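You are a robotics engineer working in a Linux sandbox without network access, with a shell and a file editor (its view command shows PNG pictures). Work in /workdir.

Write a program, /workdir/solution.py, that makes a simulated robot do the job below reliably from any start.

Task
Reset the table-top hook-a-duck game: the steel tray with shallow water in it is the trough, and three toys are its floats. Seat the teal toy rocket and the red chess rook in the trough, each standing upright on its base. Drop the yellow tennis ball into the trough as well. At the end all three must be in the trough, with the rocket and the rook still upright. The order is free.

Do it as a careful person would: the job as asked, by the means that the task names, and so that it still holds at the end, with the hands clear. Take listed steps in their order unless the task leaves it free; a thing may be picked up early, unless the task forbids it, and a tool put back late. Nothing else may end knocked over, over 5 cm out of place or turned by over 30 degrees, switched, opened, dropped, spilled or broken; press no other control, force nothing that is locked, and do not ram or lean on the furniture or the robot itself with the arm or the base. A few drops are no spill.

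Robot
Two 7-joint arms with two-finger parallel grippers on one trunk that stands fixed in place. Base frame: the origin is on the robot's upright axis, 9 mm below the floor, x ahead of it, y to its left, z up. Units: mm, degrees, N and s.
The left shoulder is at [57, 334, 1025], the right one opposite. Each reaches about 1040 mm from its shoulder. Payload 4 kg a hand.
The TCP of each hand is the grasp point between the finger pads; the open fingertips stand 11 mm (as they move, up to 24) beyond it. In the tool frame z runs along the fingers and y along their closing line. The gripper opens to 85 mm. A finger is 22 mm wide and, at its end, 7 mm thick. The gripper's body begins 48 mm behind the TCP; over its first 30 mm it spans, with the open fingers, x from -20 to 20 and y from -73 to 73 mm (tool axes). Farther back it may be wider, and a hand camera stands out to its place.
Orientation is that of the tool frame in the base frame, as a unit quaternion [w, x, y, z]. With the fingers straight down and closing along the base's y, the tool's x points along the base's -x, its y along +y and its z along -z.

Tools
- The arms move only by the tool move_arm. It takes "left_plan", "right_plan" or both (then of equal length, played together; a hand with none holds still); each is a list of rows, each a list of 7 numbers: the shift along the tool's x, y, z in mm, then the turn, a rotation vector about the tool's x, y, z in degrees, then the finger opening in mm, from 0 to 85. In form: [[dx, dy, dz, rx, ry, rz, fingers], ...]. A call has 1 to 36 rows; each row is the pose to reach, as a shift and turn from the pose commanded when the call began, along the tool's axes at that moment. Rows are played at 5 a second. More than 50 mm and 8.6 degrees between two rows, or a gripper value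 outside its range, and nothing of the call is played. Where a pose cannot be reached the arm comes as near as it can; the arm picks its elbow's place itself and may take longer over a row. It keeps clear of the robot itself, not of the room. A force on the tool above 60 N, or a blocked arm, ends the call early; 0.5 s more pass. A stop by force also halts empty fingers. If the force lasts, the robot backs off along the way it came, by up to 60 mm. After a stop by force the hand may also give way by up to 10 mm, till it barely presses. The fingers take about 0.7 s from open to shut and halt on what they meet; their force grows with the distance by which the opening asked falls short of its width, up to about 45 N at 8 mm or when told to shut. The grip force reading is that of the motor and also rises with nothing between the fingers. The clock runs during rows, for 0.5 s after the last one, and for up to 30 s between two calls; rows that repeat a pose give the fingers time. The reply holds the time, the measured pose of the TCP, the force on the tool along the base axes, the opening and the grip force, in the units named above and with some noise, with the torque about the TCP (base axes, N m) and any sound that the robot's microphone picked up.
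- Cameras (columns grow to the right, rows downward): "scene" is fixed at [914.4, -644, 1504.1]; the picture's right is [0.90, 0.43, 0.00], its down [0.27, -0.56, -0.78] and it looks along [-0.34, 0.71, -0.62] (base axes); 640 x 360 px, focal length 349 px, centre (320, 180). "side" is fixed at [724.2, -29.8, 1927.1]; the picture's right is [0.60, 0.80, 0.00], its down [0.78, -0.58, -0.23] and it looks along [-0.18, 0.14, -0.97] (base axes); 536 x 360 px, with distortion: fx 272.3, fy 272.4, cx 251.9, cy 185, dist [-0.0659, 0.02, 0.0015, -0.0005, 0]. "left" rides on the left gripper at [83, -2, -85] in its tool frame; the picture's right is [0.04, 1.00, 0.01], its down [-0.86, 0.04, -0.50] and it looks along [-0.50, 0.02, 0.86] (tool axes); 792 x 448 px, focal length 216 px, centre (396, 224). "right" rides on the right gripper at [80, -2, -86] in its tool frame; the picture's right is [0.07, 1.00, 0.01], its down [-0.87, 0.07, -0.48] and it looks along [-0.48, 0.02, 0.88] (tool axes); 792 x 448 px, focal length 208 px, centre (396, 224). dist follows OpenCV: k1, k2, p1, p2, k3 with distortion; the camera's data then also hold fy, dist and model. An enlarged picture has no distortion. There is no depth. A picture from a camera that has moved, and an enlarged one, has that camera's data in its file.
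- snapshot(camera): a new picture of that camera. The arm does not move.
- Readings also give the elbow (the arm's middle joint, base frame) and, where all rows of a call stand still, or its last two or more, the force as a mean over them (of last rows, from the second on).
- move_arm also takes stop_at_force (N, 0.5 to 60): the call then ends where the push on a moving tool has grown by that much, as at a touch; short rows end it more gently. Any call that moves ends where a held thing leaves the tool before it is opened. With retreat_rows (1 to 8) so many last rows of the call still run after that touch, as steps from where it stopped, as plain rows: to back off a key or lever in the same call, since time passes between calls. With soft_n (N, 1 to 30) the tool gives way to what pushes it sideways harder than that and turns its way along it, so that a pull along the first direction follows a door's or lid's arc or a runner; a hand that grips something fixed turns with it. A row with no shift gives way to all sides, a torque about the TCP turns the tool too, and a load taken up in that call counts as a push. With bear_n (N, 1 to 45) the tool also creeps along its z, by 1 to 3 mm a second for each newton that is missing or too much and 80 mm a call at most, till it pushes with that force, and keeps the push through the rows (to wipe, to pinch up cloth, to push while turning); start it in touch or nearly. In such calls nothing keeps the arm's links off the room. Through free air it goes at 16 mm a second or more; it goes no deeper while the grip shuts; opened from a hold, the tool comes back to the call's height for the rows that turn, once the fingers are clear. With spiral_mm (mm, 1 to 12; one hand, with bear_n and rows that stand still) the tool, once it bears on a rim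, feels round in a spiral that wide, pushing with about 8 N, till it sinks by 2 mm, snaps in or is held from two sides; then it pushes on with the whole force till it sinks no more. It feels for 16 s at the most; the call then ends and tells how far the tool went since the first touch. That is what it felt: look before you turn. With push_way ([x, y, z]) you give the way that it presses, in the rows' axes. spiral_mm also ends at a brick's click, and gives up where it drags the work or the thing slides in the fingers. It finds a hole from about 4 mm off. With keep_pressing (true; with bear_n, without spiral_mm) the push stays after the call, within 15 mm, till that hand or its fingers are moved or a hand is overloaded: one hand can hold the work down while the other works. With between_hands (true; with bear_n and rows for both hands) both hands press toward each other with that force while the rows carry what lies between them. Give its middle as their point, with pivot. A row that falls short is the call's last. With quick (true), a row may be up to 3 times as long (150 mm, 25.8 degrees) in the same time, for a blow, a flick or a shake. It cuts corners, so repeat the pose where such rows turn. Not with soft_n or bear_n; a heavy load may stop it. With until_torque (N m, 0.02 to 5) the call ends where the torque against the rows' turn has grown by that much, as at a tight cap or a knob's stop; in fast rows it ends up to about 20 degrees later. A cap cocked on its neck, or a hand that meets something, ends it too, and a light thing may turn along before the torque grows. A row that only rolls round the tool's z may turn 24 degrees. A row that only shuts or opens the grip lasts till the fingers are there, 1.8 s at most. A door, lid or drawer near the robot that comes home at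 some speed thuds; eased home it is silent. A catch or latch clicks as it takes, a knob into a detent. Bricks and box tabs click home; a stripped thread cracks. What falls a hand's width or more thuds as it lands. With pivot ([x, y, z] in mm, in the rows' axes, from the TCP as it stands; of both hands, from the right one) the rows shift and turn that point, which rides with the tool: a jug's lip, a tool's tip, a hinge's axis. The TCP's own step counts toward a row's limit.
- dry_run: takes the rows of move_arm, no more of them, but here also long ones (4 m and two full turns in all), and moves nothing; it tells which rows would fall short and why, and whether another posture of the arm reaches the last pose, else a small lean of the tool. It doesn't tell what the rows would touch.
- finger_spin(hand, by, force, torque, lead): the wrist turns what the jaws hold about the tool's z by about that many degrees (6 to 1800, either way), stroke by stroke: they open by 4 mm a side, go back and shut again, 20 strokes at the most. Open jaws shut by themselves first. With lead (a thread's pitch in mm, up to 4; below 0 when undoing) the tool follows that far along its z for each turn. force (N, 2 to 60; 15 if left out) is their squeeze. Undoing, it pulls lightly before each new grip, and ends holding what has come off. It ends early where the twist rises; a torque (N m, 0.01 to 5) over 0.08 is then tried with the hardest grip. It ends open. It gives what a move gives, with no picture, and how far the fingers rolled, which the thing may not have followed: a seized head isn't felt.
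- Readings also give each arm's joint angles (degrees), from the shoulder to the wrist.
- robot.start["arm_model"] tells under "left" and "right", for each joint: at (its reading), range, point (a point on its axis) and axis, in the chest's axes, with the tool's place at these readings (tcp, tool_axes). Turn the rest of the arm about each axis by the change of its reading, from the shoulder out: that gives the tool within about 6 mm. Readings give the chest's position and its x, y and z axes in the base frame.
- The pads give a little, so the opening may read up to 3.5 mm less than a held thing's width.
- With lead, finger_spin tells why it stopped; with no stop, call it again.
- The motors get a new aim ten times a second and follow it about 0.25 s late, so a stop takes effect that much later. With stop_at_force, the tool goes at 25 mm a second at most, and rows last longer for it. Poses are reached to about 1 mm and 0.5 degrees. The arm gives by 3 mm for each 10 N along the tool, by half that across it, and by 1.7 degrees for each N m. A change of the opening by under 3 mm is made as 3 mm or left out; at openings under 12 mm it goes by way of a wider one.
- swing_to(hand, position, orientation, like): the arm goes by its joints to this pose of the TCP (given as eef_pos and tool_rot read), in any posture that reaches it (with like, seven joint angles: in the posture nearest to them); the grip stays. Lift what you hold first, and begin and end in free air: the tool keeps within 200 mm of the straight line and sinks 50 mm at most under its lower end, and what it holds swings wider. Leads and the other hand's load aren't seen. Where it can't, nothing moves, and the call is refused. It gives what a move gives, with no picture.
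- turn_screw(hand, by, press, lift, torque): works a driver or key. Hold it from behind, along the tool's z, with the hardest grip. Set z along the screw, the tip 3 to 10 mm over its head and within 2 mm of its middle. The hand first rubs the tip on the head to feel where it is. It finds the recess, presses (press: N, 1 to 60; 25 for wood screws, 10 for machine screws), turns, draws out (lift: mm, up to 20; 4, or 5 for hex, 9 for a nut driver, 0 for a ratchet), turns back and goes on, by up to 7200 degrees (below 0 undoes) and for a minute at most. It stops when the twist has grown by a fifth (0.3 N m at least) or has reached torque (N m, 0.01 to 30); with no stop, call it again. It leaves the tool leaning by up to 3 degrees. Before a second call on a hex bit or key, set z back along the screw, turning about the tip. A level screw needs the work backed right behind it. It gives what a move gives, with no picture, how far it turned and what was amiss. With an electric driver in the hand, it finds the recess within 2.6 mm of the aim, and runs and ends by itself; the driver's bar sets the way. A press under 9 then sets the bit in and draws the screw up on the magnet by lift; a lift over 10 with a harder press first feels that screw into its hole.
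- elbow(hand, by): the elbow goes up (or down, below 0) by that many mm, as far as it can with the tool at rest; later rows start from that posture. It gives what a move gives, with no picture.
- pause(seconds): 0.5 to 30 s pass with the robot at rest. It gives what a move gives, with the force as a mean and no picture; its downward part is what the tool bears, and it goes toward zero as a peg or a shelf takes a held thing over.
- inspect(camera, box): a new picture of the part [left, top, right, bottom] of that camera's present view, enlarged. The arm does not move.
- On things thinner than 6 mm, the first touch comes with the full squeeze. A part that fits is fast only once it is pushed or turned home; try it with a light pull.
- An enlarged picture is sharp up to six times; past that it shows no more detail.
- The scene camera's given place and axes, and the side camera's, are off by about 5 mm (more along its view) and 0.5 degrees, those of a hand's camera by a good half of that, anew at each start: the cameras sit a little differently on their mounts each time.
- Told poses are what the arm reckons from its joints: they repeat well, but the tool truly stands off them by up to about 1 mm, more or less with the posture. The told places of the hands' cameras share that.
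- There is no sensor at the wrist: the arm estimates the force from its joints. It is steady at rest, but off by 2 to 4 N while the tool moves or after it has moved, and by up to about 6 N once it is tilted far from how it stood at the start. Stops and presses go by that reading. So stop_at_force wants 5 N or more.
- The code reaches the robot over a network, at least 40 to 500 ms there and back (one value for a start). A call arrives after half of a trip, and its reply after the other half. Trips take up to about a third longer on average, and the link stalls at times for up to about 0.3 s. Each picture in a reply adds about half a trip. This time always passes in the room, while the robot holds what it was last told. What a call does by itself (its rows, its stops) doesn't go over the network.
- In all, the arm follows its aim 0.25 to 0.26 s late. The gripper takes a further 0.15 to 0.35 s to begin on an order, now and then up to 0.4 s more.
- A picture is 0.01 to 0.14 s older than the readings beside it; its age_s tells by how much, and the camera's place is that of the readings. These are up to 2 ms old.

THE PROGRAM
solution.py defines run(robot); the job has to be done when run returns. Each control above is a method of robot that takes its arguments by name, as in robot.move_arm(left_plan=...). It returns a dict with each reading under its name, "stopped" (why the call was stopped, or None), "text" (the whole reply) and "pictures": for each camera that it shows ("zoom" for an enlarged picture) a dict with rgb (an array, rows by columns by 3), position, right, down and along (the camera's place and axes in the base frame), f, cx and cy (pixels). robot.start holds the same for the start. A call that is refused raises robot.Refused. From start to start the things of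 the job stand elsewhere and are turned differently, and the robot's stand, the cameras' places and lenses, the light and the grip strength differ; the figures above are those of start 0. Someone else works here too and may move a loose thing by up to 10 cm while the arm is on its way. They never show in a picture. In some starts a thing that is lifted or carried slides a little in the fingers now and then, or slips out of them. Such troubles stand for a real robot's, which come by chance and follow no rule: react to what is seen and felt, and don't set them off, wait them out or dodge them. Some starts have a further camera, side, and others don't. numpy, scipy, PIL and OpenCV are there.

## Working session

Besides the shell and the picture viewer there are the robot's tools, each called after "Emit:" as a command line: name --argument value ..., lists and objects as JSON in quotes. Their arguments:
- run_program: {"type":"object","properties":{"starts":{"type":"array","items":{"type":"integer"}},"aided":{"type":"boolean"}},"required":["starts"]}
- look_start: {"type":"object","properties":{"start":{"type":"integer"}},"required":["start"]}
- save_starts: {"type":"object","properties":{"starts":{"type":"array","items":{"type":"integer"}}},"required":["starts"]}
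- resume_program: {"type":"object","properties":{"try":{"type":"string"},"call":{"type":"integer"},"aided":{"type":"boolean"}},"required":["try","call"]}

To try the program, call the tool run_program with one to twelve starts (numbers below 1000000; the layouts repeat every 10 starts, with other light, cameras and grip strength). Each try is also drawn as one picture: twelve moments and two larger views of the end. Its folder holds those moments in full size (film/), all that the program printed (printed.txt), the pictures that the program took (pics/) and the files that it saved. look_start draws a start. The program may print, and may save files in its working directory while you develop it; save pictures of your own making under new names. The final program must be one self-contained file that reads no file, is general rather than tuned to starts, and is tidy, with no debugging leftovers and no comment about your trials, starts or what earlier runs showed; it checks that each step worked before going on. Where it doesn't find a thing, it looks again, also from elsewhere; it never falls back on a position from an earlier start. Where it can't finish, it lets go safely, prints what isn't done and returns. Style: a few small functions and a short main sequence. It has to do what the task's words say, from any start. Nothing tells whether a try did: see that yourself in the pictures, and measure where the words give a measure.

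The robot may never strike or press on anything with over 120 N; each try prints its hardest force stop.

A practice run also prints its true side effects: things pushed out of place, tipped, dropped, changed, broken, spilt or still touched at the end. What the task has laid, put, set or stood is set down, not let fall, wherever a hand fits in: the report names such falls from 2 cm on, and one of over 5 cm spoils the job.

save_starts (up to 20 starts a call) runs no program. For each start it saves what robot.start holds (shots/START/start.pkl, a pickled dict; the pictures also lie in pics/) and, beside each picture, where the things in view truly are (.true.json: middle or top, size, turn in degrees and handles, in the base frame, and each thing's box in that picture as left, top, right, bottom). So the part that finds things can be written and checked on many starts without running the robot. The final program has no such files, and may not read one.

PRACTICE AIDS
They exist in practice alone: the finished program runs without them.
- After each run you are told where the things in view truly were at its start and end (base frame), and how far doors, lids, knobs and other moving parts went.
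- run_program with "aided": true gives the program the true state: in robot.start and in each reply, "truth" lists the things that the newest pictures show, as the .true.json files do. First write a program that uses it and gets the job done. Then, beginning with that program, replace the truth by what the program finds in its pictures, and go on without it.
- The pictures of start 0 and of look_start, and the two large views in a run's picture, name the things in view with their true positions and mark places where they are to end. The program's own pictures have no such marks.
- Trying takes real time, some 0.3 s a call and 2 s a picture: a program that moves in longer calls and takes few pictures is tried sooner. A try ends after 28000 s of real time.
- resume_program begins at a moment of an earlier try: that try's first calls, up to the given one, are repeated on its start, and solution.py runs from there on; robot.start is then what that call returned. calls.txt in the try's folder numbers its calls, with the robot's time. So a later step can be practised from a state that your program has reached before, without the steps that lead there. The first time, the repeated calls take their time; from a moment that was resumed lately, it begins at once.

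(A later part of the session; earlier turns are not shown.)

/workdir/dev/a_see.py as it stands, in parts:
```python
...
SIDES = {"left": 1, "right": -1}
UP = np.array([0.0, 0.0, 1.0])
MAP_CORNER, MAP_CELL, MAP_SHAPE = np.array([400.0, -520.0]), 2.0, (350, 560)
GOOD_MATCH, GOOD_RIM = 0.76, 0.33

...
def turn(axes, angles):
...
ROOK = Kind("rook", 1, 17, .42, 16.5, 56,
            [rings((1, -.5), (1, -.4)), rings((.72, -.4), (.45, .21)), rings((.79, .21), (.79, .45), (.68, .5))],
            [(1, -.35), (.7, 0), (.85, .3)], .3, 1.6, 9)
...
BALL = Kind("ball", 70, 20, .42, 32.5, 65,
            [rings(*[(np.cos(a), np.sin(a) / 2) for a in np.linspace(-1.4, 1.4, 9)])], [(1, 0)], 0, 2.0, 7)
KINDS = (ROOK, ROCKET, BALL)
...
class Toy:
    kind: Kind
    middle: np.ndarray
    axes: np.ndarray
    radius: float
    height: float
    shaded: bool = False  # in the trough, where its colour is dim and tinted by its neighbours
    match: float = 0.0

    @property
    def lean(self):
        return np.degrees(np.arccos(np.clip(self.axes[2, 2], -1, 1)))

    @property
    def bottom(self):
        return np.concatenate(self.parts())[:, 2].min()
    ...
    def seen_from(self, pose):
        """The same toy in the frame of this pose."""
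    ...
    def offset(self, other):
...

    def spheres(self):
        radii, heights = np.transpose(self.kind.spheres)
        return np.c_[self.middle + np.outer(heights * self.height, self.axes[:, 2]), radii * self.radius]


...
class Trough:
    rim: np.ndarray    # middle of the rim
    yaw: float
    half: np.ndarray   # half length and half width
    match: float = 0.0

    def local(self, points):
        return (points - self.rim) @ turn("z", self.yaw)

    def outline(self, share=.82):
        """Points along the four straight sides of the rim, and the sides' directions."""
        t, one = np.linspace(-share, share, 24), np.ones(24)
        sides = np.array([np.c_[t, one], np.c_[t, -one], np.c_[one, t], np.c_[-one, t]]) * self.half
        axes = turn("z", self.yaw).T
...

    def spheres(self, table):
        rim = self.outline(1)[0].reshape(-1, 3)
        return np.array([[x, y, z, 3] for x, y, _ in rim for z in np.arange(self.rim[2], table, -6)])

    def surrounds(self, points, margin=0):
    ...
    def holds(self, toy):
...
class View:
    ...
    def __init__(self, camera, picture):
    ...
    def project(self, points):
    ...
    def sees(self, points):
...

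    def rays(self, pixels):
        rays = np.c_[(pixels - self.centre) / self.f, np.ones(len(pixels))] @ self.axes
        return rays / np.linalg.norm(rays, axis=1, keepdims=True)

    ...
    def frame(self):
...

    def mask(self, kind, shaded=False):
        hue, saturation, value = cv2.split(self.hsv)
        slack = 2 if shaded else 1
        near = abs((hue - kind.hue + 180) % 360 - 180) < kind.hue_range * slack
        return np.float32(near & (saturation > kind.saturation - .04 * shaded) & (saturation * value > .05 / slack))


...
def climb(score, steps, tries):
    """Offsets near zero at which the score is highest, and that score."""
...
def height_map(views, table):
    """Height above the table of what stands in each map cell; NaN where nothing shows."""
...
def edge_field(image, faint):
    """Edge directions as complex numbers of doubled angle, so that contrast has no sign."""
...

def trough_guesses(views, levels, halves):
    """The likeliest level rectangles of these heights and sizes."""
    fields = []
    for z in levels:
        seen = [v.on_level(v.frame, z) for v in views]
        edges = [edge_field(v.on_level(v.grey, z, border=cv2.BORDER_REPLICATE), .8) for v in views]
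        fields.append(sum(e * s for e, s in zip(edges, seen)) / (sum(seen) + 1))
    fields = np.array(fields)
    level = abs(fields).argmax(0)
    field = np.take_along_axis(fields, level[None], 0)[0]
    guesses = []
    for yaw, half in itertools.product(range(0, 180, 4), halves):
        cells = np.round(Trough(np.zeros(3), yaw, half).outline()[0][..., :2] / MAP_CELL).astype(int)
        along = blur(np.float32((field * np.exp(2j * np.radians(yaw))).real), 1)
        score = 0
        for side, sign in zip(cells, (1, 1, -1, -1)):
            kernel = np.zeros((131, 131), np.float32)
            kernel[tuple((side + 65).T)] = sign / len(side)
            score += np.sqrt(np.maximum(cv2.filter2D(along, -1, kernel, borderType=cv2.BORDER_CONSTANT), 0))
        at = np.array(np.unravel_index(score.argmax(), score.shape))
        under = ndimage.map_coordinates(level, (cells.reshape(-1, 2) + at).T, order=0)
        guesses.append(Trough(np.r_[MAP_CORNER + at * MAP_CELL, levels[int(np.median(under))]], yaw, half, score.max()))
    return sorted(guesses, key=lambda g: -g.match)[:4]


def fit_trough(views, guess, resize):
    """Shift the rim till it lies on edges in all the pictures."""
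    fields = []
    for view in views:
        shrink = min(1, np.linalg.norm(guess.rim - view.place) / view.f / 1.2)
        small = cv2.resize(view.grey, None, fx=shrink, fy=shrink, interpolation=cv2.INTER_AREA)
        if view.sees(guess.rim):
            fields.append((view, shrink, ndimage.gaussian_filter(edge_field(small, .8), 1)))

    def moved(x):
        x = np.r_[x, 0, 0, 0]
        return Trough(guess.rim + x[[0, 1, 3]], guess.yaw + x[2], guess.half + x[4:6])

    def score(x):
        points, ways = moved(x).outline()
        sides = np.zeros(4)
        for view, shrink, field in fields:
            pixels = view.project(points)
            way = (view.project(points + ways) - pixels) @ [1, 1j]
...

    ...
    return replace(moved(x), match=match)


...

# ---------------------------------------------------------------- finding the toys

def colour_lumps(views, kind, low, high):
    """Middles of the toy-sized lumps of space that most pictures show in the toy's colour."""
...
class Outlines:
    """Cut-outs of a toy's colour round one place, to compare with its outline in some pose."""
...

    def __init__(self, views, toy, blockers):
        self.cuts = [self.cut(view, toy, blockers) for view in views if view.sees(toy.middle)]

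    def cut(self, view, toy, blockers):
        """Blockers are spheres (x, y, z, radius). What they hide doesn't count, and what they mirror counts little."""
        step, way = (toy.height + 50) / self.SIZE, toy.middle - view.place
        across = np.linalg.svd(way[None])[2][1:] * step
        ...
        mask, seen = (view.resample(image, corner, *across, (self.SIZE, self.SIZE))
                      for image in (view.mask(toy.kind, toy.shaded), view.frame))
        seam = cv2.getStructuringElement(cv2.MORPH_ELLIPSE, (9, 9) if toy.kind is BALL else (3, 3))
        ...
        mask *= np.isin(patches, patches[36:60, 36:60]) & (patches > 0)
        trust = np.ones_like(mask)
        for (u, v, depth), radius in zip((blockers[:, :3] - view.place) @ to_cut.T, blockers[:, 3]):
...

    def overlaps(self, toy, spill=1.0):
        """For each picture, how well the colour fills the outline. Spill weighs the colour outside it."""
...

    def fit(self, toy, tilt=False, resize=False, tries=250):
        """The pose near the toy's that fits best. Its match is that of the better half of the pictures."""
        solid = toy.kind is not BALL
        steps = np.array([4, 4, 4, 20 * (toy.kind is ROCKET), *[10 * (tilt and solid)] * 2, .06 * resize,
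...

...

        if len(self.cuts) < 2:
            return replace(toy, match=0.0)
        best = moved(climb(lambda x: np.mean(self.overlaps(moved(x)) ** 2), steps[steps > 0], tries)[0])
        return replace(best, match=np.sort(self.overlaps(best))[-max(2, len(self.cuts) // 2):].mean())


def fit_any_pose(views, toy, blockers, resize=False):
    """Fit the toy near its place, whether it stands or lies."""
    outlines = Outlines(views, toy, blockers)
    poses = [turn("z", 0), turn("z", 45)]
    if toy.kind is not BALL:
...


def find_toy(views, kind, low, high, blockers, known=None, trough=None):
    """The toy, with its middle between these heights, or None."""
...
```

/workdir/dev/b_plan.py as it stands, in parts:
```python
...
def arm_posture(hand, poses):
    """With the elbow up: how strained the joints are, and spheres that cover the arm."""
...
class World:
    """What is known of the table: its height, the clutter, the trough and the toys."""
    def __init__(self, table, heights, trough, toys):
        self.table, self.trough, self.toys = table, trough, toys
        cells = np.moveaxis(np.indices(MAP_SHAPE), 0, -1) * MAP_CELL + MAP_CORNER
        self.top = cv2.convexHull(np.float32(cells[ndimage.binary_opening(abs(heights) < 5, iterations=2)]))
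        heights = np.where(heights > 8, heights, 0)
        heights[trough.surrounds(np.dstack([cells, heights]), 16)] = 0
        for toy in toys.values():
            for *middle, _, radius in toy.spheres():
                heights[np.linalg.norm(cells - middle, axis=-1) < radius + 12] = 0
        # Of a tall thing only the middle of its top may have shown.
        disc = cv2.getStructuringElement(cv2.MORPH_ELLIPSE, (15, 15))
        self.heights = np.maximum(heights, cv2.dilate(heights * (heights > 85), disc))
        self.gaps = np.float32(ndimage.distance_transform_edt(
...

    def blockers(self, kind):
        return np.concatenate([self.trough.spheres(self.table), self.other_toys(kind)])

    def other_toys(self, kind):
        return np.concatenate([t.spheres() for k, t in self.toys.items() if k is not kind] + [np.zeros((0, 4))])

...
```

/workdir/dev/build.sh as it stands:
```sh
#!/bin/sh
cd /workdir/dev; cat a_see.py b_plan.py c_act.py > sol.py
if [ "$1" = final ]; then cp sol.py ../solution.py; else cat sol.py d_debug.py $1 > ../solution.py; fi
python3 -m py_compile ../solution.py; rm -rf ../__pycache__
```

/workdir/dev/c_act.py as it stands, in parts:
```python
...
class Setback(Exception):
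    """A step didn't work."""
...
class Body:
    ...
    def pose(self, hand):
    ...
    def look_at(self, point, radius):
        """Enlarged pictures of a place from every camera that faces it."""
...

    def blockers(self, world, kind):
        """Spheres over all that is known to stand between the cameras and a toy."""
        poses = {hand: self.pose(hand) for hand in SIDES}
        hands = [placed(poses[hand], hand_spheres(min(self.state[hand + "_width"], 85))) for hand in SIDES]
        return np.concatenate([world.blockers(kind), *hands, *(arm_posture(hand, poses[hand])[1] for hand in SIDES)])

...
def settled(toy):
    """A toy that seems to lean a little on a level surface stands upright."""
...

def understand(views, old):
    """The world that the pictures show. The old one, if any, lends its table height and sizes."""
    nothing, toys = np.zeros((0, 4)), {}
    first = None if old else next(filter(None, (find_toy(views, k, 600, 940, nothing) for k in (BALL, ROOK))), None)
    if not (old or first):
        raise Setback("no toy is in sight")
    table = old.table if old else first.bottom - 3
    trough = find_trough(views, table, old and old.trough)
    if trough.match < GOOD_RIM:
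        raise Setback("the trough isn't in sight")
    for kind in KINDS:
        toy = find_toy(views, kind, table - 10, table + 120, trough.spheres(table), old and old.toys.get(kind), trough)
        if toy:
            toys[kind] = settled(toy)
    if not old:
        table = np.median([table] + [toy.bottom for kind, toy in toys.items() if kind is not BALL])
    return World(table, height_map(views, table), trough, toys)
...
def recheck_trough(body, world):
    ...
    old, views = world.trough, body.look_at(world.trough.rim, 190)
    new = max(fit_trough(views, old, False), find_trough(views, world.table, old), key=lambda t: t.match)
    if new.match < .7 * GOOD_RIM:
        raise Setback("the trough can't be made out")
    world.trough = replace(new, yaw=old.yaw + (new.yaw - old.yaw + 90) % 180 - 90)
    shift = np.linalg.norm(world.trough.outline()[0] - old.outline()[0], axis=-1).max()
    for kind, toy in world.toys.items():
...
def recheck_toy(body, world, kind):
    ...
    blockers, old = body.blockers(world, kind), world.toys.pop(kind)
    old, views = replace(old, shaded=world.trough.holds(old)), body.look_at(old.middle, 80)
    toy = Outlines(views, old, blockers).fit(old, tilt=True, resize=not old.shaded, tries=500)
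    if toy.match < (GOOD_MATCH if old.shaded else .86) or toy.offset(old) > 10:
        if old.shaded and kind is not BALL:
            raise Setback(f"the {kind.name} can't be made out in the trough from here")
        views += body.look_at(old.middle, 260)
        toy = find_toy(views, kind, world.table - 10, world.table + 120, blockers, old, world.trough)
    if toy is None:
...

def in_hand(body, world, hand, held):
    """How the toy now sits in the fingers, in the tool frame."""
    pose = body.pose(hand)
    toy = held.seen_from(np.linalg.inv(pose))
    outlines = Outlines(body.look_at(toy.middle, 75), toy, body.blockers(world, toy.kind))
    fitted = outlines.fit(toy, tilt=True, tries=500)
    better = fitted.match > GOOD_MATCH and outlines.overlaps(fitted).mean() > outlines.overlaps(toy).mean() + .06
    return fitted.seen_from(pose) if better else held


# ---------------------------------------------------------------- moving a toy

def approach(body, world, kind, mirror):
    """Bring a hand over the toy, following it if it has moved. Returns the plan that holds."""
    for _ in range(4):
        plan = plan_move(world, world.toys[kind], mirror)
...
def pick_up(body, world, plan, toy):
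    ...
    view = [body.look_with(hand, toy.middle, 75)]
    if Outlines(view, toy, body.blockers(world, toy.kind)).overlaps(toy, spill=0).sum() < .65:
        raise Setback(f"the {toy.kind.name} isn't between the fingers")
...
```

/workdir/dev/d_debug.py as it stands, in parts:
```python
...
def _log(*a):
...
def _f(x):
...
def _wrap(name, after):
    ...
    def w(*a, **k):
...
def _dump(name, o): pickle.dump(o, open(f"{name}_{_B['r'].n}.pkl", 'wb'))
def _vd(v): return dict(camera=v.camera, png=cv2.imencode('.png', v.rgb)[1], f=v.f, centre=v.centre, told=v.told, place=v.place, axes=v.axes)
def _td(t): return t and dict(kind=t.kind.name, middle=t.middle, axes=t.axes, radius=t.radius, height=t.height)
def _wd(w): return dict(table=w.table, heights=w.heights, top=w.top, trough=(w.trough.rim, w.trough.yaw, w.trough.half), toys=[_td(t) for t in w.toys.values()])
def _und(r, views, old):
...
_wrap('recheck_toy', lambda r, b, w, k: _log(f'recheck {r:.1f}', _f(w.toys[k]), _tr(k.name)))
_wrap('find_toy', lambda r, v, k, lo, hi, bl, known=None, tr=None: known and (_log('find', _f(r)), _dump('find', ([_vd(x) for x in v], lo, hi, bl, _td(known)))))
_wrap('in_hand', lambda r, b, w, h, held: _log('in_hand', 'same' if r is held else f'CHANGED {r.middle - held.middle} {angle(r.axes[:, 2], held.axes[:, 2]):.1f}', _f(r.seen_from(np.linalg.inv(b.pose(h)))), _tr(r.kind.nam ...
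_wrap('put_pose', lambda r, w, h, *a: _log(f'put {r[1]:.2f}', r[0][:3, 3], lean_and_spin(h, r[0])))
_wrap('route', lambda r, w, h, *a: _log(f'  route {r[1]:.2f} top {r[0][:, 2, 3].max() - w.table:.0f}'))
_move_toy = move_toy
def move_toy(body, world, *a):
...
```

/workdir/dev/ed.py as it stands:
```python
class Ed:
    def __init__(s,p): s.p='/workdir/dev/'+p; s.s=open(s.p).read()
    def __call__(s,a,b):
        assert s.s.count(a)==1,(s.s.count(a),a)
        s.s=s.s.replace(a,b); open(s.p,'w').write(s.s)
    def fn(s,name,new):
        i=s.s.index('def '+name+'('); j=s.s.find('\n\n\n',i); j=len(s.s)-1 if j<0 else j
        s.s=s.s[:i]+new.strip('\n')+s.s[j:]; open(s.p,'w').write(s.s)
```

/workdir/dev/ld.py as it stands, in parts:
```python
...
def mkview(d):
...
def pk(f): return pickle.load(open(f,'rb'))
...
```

```bash
cd /workdir/runs; cat > ../dev/lg.sh <<'E'
#!/bin/sh
# lg.sh run from to : compact log between call numbers
awk -v a=$2 -v b=$3 '{n=$2; gsub(/[#\]]/,"",n); if (n+0>=a && n+0<=b) print}' /workdir/runs/$1/log.txt | sed 's/EXTRA.*//; s/ J \[.*\] STOP.*/ STOP/; s/ J \[.*//; s/  */ /g' | cut -c1-170
E
chmod +x ../dev/lg.sh; ../dev/lg.sh 009_start46 182 208; ../dev/lg.sh 009_start49 50 79; df -h /workdir | tail -1; du -sh .
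```

```text
[304 #184] recheck 0.4 trough[756. 226.1 786.5] yaw 105.3 [161.3 129.2] m0.29 TRUE [([758.0, 225.0, 754.0], 0)]
[304 #187] in_hand same ball[766.9 201.3 851. ] lean 10 head 151 d69 h69 m0.97 TRUE [([767.0, 201.0, 849.0], 10)]
[304 #187] put 0.06 [765.9 202. 763. ] [ -5. -8.7 -30. ]
[304 #187] route 0.00 top 139
[304 #188] mv left [766.0, 201.9, 857.4] w 65.6 F [-0.5, -0.2, 0.8]
[310 #189] mv left [765.7, 202.3, 775.0] w 65.6 F [-0.6, -0.5, 1.2]
[314 #190] mv left [765.8, 202.4, 765.2] w 65.6 F [-1.1, -0.3, 2.1] STOP
[317 #191] mv left [765.8, 202.4, 765.2] w 78.8 F [-0.7, -0.6, 0.9]
[319 #192] mv left [765.8, 203.5, 869.2] w 78.8 F [-1.0, -0.2, 1.6]
[321 #193] mv left [765.8, 203.4, 869.3] w 85.2 F [-1.0, -0.2, 1.7]
[323 #196] recheck 1.6 trough[757.4 226. 786.5] yaw 105.5 [161.3 129.2] m0.37 TRUE [([759.0, 225.0, 754.0], 0)]
[323 #199] recheck 0.9 rook[773.2 271.9 752. ] lean 0 head -0 d34 h57 m0.90 TRUE [([775.0, 270.0, 751.0], 0)]
[323 #203] recheck 1.8 rocket[723.8 255.9 770.6] lean 0 head 0 d56 h92 m0.79 TRUE [([725.0, 253.0, 770.0], 0)]
[323 #207] recheck 0.4 ball[766.8 201.6 758.8] lean 0 head 0 d69 h69 m0.98 TRUE [([767.0, 201.0, 758.0], 10)]
[323 #207] route 0.00 top 491
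[323 #208] mv left [441.3, 543.0, 1208.6] w 85.2 F [0.0, -1.0, 0.0]
[332 #208] real 712.2232615947723
[116 #51] recheck 3.3 rook[664.8 -34.4 682.7] lean 0 head 0 d30 h52 m0.97 TRUE [([665.0, -34.0, 682.0], 0)]
[116 #52] mv left [665.3, -32.1, 792.2] w 48.3 F [-1.9, 0.4, -1.8]
[120 #53] mv left [664.4, -31.7, 706.4] w 48.3 F [-1.4, 1.4, 0.2]
[125 #55] mv left [664.8, -32.2, 707.1] w 25.9 F [-0.8, 1.0, -0.6]
[127 #56] mv left [664.6, -32.5, 802.5] w 25.1 F [-1.0, 1.1, 0.0]
[130 #56] put 0.08 [664.5 47.9 709.1] [-13.8 -5.9 -67.4]
[130 #56] route 0.00 top 148
[130 #57] mv left [664.9, 47.8, 804.5] w 25.1 F [-2.7, 1.6, -0.3]
[132 #61] recheck 1.4 trough[635.1 69.3 717.8] yaw 3.6 [142.1 115.8] m0.36 TRUE [([635.0, 70.0, 689.0], 0)]
[132 #65] in_hand CHANGED [-0.5 0.9 6.3] 6.7 rook[665.7 44.1 774.6] lean 7 head -119 d30 h52 m0.97 TRUE [([666.0, 47.0, 774.0], 1)]
[132 #65] put 0.07 [667.6 52.1 714.8] [-18.2 -7.8 -51.7]
[132 #65] route 0.00 top 153
[132 #66] mv left [667.5, 52.0, 809.2] w 25.1 F [-2.1, -0.1, -0.1]
[139 #67] mv left [667.6, 52.4, 726.7] w 25.1 F [0.0, 1.0, -0.4]
[144 #68] mv left [667.7, 51.8, 716.8] w 25.1 F [-2.6, 1.1, -0.1] STOP
[146 #69] mv left [667.4, 52.5, 716.8] w 38.1 F [-2.3, 1.0, -0.2]
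[148 #70] mv left [668.0, 52.5, 807.0] w 38.1 F [-1.6, -0.3, -0.1]
[150 #71] mv left [667.9, 52.7, 806.6] w 85.3 F [-1.7, -0.4, -0.1]
[153 #75] recheck 0.8 trough[635.6 69.5 717.8] yaw 3.9 [142.1 115.8] m0.38 TRUE [([635.0, 70.0, 689.0], 0)]
[153 #79] recheck 1.4 rook[667.9 44.1 686.7] lean 0 head 0 d30 h52 m0.93 TRUE [([668.0, 45.0, 686.0], 0)]
[153 #79] plan rocket left cost 0.00 pitch 0 yaw -120.0 goal [665.3 92.4 698.9] lean 0
[153 #79] route 0.00 top 152
/dev/vda        252G  3.5G   78G   5% /
1.6G	.
```

```bash
cd /workdir/runs; grep 'recheck.*trough' 009_start46/log.txt | awk '{print $2, $(NF-3),$(NF-2)}' | tr '\n' ' '; echo; ../dev/lg.sh 009_start46 62 98 | grep -v route; echo; grep -h 'route' 00[89]*/log.txt | awk '$4>0.7' | wc -l;  grep 'route' 00[89]*/log.txt | awk '$4>0.7' | sed 's/.log.txt//'
```

```text
#80] [([756.0, 225.0, #94] [([757.0, 225.0, #113] [([757.0, 225.0, #125] [([758.0, 225.0, #146] [([758.0, 225.0, #159] [([758.0, 225.0, #184] [([758.0, 225.0, #196] [([759.0, 225.0, 
[126 #65] find rook[790.4 -78.7 749.4] lean 0 head 131 d34 h57 m0.95
[126 #65] recheck 56.7 rook[790.4 -78.7 749.4] lean 0 head 0 d34 h57 m0.95 TRUE [([792.0, -79.0, 747.0], 0)]
[126 #65] plan rook right cost 1.15 pitch 45 yaw 75.0 goal [771.3 277.1 750.7] lean 0
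[126 #66] mv right [788.9, -85.1, 868.5] w 85.2 F [0.1, 0.4, 0.1]
[136 #70] recheck 0.8 rook[790.5 -78.6 750. ] lean 0 head -0 d34 h57 m0.96 TRUE [([792.0, -79.0, 747.0], 0)]
[136 #71] mv right [788.8, -85.4, 857.8] w 51.1 F [0.4, -0.2, 2.3]
[138 #72] mv right [788.6, -84.2, 774.6] w 51.1 F [2.3, 1.3, 2.1]
[143 #74] mv right [788.6, -84.2, 774.5] w 29.1 F [2.2, 1.3, 2.2]
[145 #75] mv right [788.4, -84.4, 869.0] w 29.1 F [2.0, 2.0, -2.1]
[147 #75] put 0.43 [769.1 265.5 775.6] [ 30.1 -33.5 42. ]
[147 #76] mv right [768.4, 265.5, 869.5] w 29.1 F [2.1, -1.2, 0.7]
[152 #80] recheck 1.1 trough[754.7 226.6 786.5] yaw 105.7 [161.3 129.2] m0.29 TRUE [([756.0, 225.0, 754.0], 0)]
[152 #84] in_hand same rook[772.8 269.4 844.9] lean 0 head 163 d34 h57 m0.96 TRUE [([774.0, 269.0, 843.0], 0)]
[152 #84] put 0.43 [768.8 266.4 775.6] [ 30.1 -33.5 42. ]
[152 #85] mv right [768.9, 266.7, 869.9] w 29.1 F [0.0, 0.9, 1.3]
[158 #86] mv right [768.3, 266.1, 788.2] w 29.1 F [1.9, 1.0, 1.2]
[162 #87] mv right [768.6, 267.3, 777.9] w 29.1 F [1.4, 0.0, 1.1] STOP
[165 #88] mv right [768.6, 265.9, 778.0] w 42.0 F [1.4, 1.2, 0.1]
[167 #89] mv right [768.1, 266.2, 869.6] w 42.0 F [2.3, -0.9, -0.3]
[169 #90] mv right [767.9, 266.2, 868.9] w 84.8 F [2.4, -0.8, -0.3]
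[171 #94] recheck 1.0 trough[754.8 226. 786.5] yaw 105.4 [161.3 129.2] m0.37 TRUE [([757.0, 225.0, 754.0], 0)]
[171 #98] recheck 1.5 rook[773. 269.9 753.4] lean 0 head -0 d34 h57 m0.97 TRUE [([774.0, 269.0, 751.0], 0)]
[171 #98] plan rocket left cost 0.04 pitch 5 yaw -37.5 goal [722.9 254. 768.9] lean 0

1
009_start56:[115 #46]   route 1.32 top 492
```

```bash
cd /workdir/runs; python3 ../dev/mont.py /tmp/h.png 3 009_start[45]6/heights_4?.png 009_start47/heights_4?.png 009_start57/heights_4?.png 009_start48/heights_4?.png 009_start49/heights_4?.png
```

```text
(no output)
```

View /tmp/h.png

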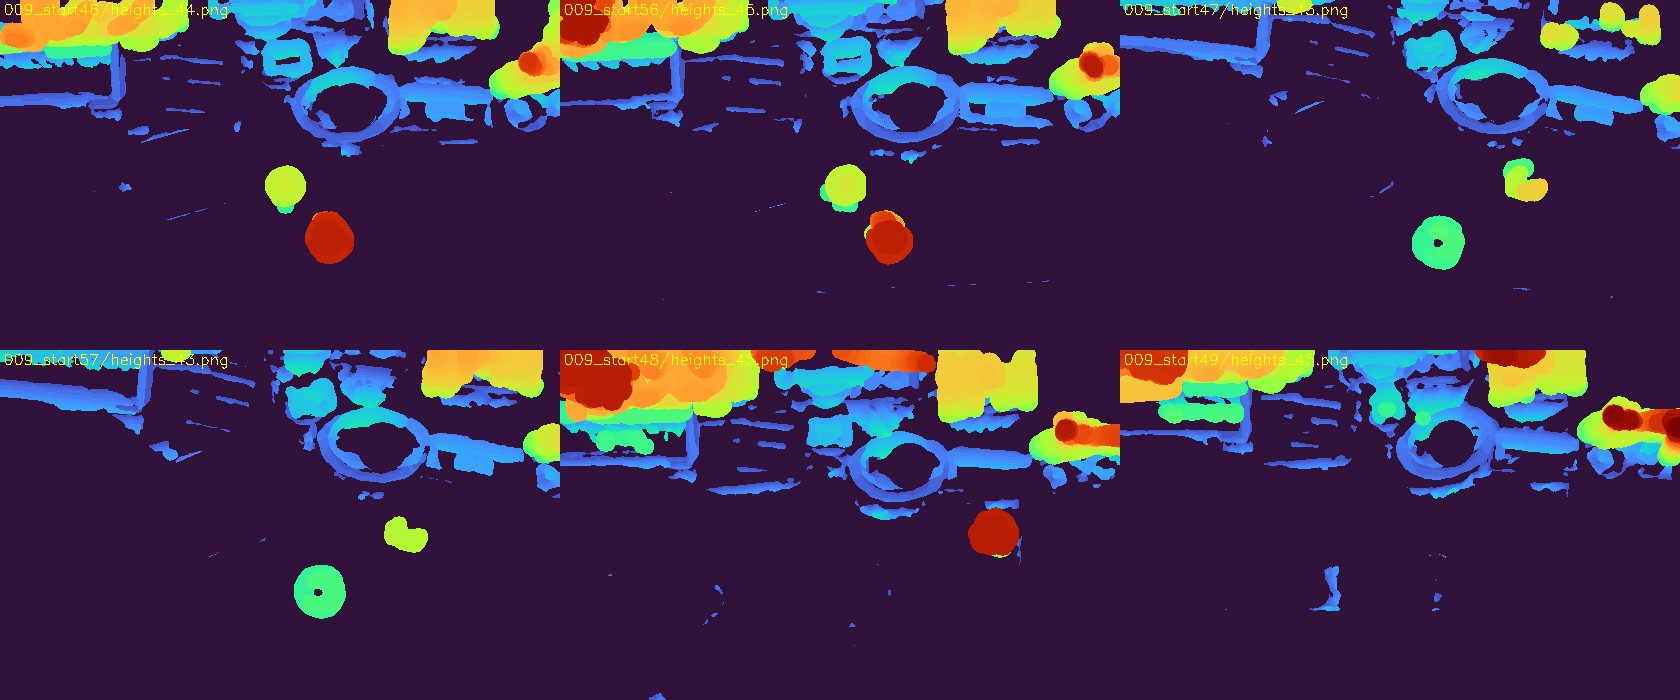

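View /workdir/runs/009_start56/film.png

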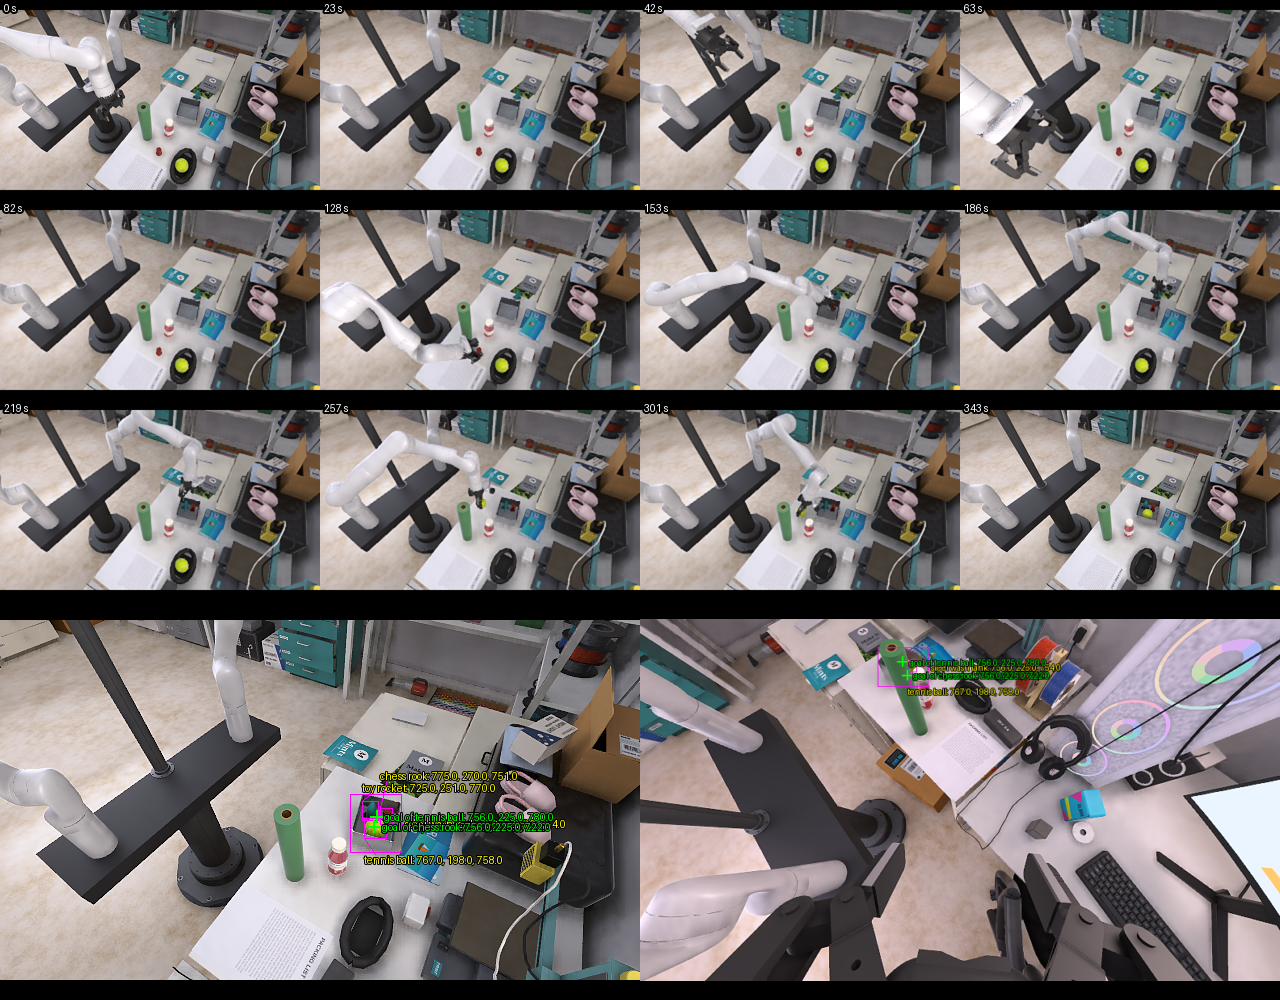

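```bash
cd /workdir/dev; python3 - <<'E'
from ed import Ed
a=Ed('a_see.py')
a('''    shaded: bool = False  # in the trough, where its colour is dim and tinted by its neighbours
''','')
a('''UP = np.array([0.0, 0.0, 1.0])
''','''UP = np.array([0.0, 0.0, 1.0])
NO_SPHERES = np.zeros((0, 4))  # spheres are rows of x, y, z and radius
''')
a('''    def spheres(self, table):
        rim = self.outline(1)[0].reshape(-1, 3)
        return np.array([[x, y, z, 3] for x, y, _ in rim for z in np.arange(self.rim[2], table, -6)])
''','''    def spheres(self):
        rim = self.outline(1)[0].reshape(-1, 3)
        return np.array([[x, y, z - down, 3] for x, y, z in rim for down in np.arange(0, self.depth, 6)])
''')
a('''    half: np.ndarray   # half length and half width
''','''    half: np.ndarray   # half length and half width
    depth: float = 0.0
''')
a('''    def rays(self, pixels):''','''    def hidden(self, points, spheres):
        """Which points lie behind any of the spheres."""
        ways, middles = points[..., None, :] - self.place, spheres[:, :3] - self.place
        share = np.clip((ways * middles).sum(-1) / (ways ** 2).sum(-1), .3, 1)
        return np.any(np.linalg.norm(share[..., None] * ways - middles, axis=-1) < spheres[:, 3], axis=-1)

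    def rays(self, pixels):''')
a('''    def mask(self, kind, shaded=False):
''','''    def mask(self, kind, shaded=False):
        """Where the toy's colour shows. In the trough's shade it is dim, and tinted by its neighbours."""
''')
a('''def trough_guesses(views, levels, halves):
    """The likeliest level rectangles of these heights and sizes."""''','''def trough_guesses(views, levels, halves, where=True):
    """The likeliest level rectangles of these heights and sizes, with their middles in these map cells."""''')
a("        score = 0\n","        score = np.where(where, 0.0, -4.0) + np.zeros(MAP_SHAPE)\n")
a('''        guesses.append(Trough(np.r_[MAP_CORNER + at * MAP_CELL, levels[int(np.median(under))]], yaw, half, score.max()))
''','''        rim = np.r_[MAP_CELLS[tuple(at)], levels[int(np.median(under))]]
        guesses.append(Trough(rim, yaw, half, match=score.max()))
''')
a('''GOOD_MATCH, GOOD_RIM''','''MAP_CELLS = MAP_CORNER + MAP_CELL * np.moveaxis(np.indices(MAP_SHAPE), 0, -1)
GOOD_MATCH, GOOD_RIM''')
a.s=a.s[:a.s.index('def fit_trough')]+'''def fit_trough(views, guess, blockers=NO_SPHERES, resize=False):
    """Shift the rim till it lies on edges wherever the pictures show it."""
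    fields, outline = [], guess.outline()[0]
    for view in views:
        shrink = min(1, np.linalg.norm(guess.rim - view.place) / view.f / 1.2)
        small = cv2.resize(view.grey, None, fx=shrink, fy=shrink, interpolation=cv2.INTER_AREA)
        shown = view.sees(outline) & ~view.hidden(outline, blockers)
        if shown.any():
            fields.append((view, shrink, ndimage.gaussian_filter(edge_field(small, .8), 1), shown))

    def moved(x):
        x = np.r_[x, 0, 0, 0]
        return replace(guess, rim=guess.rim + x[[0, 1, 3]], yaw=guess.yaw + x[2], half=guess.half + x[4:6])

    def score(x):
        points, ways = moved(x).outline()
        sides, count = np.zeros(4), np.full(4, 16)
        for view, shrink, field, shown in fields:
            pixels = view.project(points)
            way = (view.project(points + ways) - pixels) @ [1, 1j]
            edge = ndimage.map_coordinates(field, np.moveaxis((pixels[..., ::-1] + .5) * shrink - .5, -1, 0), order=1)
            sides -= (shown * edge * np.conj(way / abs(way)) ** 2).real.sum(1)
            count += shown.sum(1)
        return np.sqrt(np.maximum(sides / count, 0)).mean() ** 2

    x, match = climb(score, np.full(6 if resize else 3, 2.0), 400)
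    return replace(moved(x), match=match)


def find_trough(views, table):
    guesses = trough_guesses(views, table + np.arange(54, 90, 3), np.outer(np.arange(68, 90, 3), [1, .81]))
    trough = max((fit_trough(views, guess, resize=True) for guess in guesses), key=lambda t: t.match)
    return replace(trough, depth=trough.rim[2] - table)


def follow_trough(views, old, blockers=NO_SPHERES):
    """The trough where it was, unless it shows much better somewhere near."""
    same = fit_trough(views, old, blockers)
    if same.match > GOOD_RIM:
        return same
    guesses = trough_guesses(views, [old.rim[2]], [old.half], np.linalg.norm(MAP_CELLS - old.rim[:2], axis=-1) < 130)
    new = max((fit_trough(views, guess, blockers) for guess in guesses), key=lambda t: t.match)
    new = replace(new, depth=old.depth, yaw=old.yaw + (new.yaw - old.yaw + 90) % 180 - 90)
    return new if new.match > same.match + .12 else same


'''+a.s[a.s.index('# ---------------------------------------------------------------- finding the toys'):]
a('''    def __init__(self, views, toy, blockers):
        self.cuts = [self.cut(view, toy, blockers) for view in views if view.sees(toy.middle)]

    def cut(self, view, toy, blockers):
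        """Blockers are spheres (x, y, z, radius). What they hide doesn't count, and what they mirror counts little."""
''','''    def __init__(self, views, toy, trough=None, blockers=NO_SPHERES):
        self.walls, self.blockers = trough.spheres() if trough else NO_SPHERES, blockers
        self.shaded = bool(trough and trough.surrounds(toy.middle) and toy.bottom < trough.rim[2] - 20)
        self.cuts = [self.cut(view, toy) for view in views if view.sees(toy.middle)]

    def cut(self, view, toy):
        """What the blockers and the steel walls hide doesn't count, and what the walls mirror counts little."""
''')
a("view.mask(toy.kind, toy.shaded)","view.mask(toy.kind, self.shaded)")
i=a.s.index("        trust = np.ones_like(mask)"); j=a.s.index("    def overlaps")
a(a.s[i:j],'''
        def paint(image, spheres, farthest, value):
            for (u, v, depth), radius in zip((spheres[:, :3] - view.place) @ to_cut.T, spheres[:, 3]):
                if .5 < depth < farthest:
                    cv2.circle(image, (int(u / depth), int(v / depth)), int(radius / depth / step) + 2, value, -1)
            return image

        seen = np.maximum(paint(seen, np.r_[self.walls, self.blockers], 1, 0), mask)
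        return view.place, to_cut, mask, seen, paint(np.ones_like(mask), self.walls, 9, .15)

''')
a('''        if len(self.cuts) < 2:
            return replace(toy, match=0.0)
        best = moved(climb(lambda x: np.mean(self.overlaps(moved(x)) ** 2), steps[steps > 0], tries)[0])
''','''        return self.best(moved, steps[steps > 0], tries)

    def best(self, moved, steps, tries=250):
        """The toy that fits best among moved(offsets). Its match is that of the better half of the pictures."""
        if len(self.cuts) < 2:
            return replace(moved(0 * steps), match=0.0)
        best = moved(climb(lambda x: np.mean(self.overlaps(moved(x)) ** 2), steps, tries)[0])
''')
a('''        """The pose near the toy's that fits best. Its match is that of the better half of the pictures."""
''','')
a('''def fit_any_pose(views, toy, blockers, resize=False):''','''def fit_any_pose(outlines, toy, resize):''')
a('''    outlines = Outlines(views, toy, blockers)
''','')
a.fn('find_toy','''def find_toy(views, kind, low, high, known=None, trough=None, blockers=NO_SPHERES):
    """The toy, with its middle between these heights, or None."""
    size = (known.radius, known.height) if known else (kind.radius, kind.height)
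    toys = [Toy(kind, middle, np.eye(3), *size) for middle in colour_lumps(views, kind, low, high)]
    fits = [fit_any_pose(Outlines(views, toy, trough, blockers), toy, not known) for toy in toys]
    return max((toy for toy in fits if toy.match > GOOD_MATCH), key=lambda toy: toy.match, default=None)''')
b=Ed('b_plan.py')
b('''        cells = np.moveaxis(np.indices(MAP_SHAPE), 0, -1) * MAP_CELL + MAP_CORNER
''','')
b("np.float32(cells[nd","np.float32(MAP_CELLS[nd"); b("dstack([cells,","dstack([MAP_CELLS,"); b("norm(cells - middle","norm(MAP_CELLS - middle")
b('''        # Of a tall thing only the middle of its top may have shown.
''','''        # Of a tall thing only a part may have shown.
''')
b("cv2.dilate(heights * (heights > 85), disc)","cv2.dilate((heights + 20) * (heights > 85), disc)")
b('''    def blockers(self, kind):
        return np.concatenate([self.trough.spheres(self.table), self.other_toys(kind)])

''','')
b("[np.zeros((0, 4))]","[NO_SPHERES]")
c=Ed('c_act.py')
c('''    def blockers(self, world, kind):
        """Spheres over all that is known to stand between the cameras and a toy."""''','''    def blockers(self, world, kind=None):
        """Spheres over the arms, and over the toys of all other kinds."""''')
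c("[world.blockers(kind), *hands, *(arm_posture(hand, poses[hand])[1] for hand in SIDES)]","[world.other_toys(kind), *hands, *(arm_posture(*item)[1] for item in poses.items())]")
c.fn('understand','''def understand(views, old):
    """The world that the pictures show. The old one, if any, lends its table height and sizes."""
    if old:
        table, trough = old.table, follow_trough(views, old.trough)
    elif first := next(filter(None, (find_toy(views, kind, 600, 940) for kind in (BALL, ROOK))), None):
        table = first.bottom - 3
        trough = find_trough(views, table)
    else:
        raise Setback("no toy is in sight")
    if trough.match < GOOD_RIM:
        raise Setback("the trough isn't in sight")
    found = [find_toy(views, kind, table - 10, table + 120, old and old.toys.get(kind), trough) for kind in KINDS]
    toys = {toy.kind: settled(toy) for toy in found if toy}
    if not old:
        table = np.median([table] + [toy.bottom for kind, toy in toys.items() if kind is not BALL])
    return World(table, height_map(views, table), trough, toys)''')
c('''    new = max(fit_trough(views, old, False), find_trough(views, world.table, old), key=lambda t: t.match)
    if new.match < .7 * GOOD_RIM:
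        raise Setback("the trough can't be made out")
    world.trough = replace(new, yaw=old.yaw + (new.yaw - old.yaw + 90) % 180 - 90)
''','''    new = follow_trough(views, old, body.blockers(world))
    if new.match < GOOD_RIM / 2:
        raise Setback("the trough can't be made out")
    world.trough = new
''')
c('''    old, views = replace(old, shaded=world.trough.holds(old)), body.look_at(old.middle, 80)
    toy = Outlines(views, old, blockers).fit(old, tilt=True, resize=not old.shaded, tries=500)
    if toy.match < (GOOD_MATCH if old.shaded else .86) or toy.offset(old) > 10:
        if old.shaded and''','''    inside, views = world.trough.holds(old), body.look_at(old.middle, 80)
    toy = Outlines(views, old, world.trough, blockers).fit(old, tilt=True, resize=not inside, tries=500)
    if toy.match < (GOOD_MATCH if inside else .86) or toy.offset(old) > 10:
        if inside and''')
c("world.table + 120, blockers, old, world.trough)","world.table + 120, old, world.trough, blockers)")
c.fn('in_hand','''def in_hand(body, world, hand, held):
    """How the toy now sits in the tool frame. Between the pads it can only slide, and pivot about their line."""
    to_room = np.linalg.inv(body.pose(hand))

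    def slid(x):
        x = np.r_[x, 0]
        return replace(held, middle=held.middle + [x[0], 0, x[1]], axes=turn("y", x[2]) @ held.axes).seen_from(to_room)

    toy = held.seen_from(to_room)
    outlines = Outlines(body.look_at(toy.middle, 75), toy, world.trough, body.blockers(world, toy.kind))
    for steps in ([4.0, 4.0], [4.0, 4.0, 12.0]):
        fitted = outlines.best(slid, np.array(steps))
        if fitted.match > GOOD_MATCH and outlines.overlaps(fitted).mean() > outlines.overlaps(toy).mean() + .04:
            toy = fitted
    return toy.seen_from(body.pose(hand))''')
c("Outlines(view, toy, body.blockers","Outlines(view, toy, world.trough, body.blockers")
d=Ed('d_debug.py')
d("lambda r, v, k, lo, hi, bl, known=None, tr=None: known and (_log('find', _f(r)), _dump('find', ([_vd(x) for x in v], lo, hi, bl, _td(known)))))",
  "lambda r, v, k, lo, hi, known=None, tr=None, bl=NO_SPHERES: known and (_log('find', _f(r)), _dump('find', ([_vd(x) for x in v], lo, hi, bl, _td(known), _trd(tr)))))")
d("def _wd(w)","def _trd(t): return (t.rim, t.yaw, t.half, t.depth)\ndef _wd(w)")
d("trough=(w.trough.rim, w.trough.yaw, w.trough.half)","trough=_trd(w.trough)")
d("'same' if r is held else","'same' if r.offset(held) < .01 else")
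d("_move_toy = move_toy","""_wrap('follow_trough', lambda r, v, old, bl=NO_SPHERES: _dump('follow', ([_vd(x) for x in v], _trd(old), bl)))
_move_toy = move_toy""")
E
./build.sh; cat > t_und.py <<'E'
from ld import *
import time
for f in sys.argv[1:]:
    vs=[mkview(v) for v in pk(f)]; w=pk(f.replace('views','world')); t=time.time()
    tr=find_trough(vs,w['table'])
    far=np.linalg.norm(MAP_CELLS-tr.rim[:2],axis=-1)>30
    g=trough_guesses(vs,w['table']+np.arange(54,90,3),np.outer(np.arange(68,90,3),[1,.81]),far)
    print(f[-28:],tr.rim-w['trough'][0],tr.half-w['trough'][2],f"{tr.match:.2f} false",np.array([fit_trough(vs,x,resize=True).match for x in g]),f"{time.time()-t:.0f}s",flush=True)
E
cd ..; ls runs/00[789]*/views_4?.pkl | xargs -P2 -n7 python3 dev/t_und.py
```

```text
uns/007_start34/views_44.pkl [ 0.04 -0.02  0.08] [-0.03  0.  ] 0.47 false [0.23 0.31 0.26 0.23] 22s
uns/009_start47/views_43.pkl [ 0.05  0.   -0.08] [0.08 0.01] 0.46 false [0.31 0.31 0.33 0.31] 22s
uns/009_start48/views_45.pkl [-0.    0.    0.03] [ 0.02 -0.  ] 0.50 false [0.37 0.37 0.49 0.22] 22s
uns/008_start40/views_44.pkl [0. 0. 0.] [0. 0.] 0.48 false [0.37 0.29 0.29 0.22] 23s
uns/009_start49/views_45.pkl [0.07 0.02 0.02] [ 0.06 -0.03] 0.46 false [0.26 0.26 0.26 0.26] 21s
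uns/008_start41/views_45.pkl [ 0.03  0.01 -0.01] [ 0.03 -0.01] 0.48 false [0.48 0.38 0.38 0.38] 23s
uns/009_start52/views_46.pkl [-0.02  0.04  0.  ] [0.02 0.01] 0.46 false [0.35 0.35 0.35 0.24] 21s
uns/008_start42/views_45.pkl [-0.05  0.03  0.04] [ 0.01 -0.03] 0.48 false [0.28 0.28 0.46 0.22] 22s
uns/009_start56/views_45.pkl [-0.01  0.01  0.01] [0.01 0.  ] 0.45 false [0.24 0.24 0.24 0.24] 22s
uns/008_start43/views_45.pkl [-0.01  0.02 -0.03] [-0.01  0.02] 0.47 false [0.27 0.28 0.28 0.28] 22s
uns/009_start57/views_43.pkl [-0.05  0.05 -0.09] [0.01 0.12] 0.47 false [0.33 0.33 0.25 0.33] 23s
uns/008_start45/views_45.pkl [0.01 0.01 0.  ] [-0.02 -0.01] 0.49 false [0.28 0.28 0.28 0.28] 23s
uns/009_start58/views_45.pkl [ 0.02 -0.03  0.03] [ 0.03 -0.  ] 0.47 false [0.3 0.3 0.3 0.3] 24s
uns/009_start46/views_44.pkl [-0.07 -0.01  0.07] [-0.01 -0.02] 0.46 false [0.27 0.25 0.25 0.27] 23s
```

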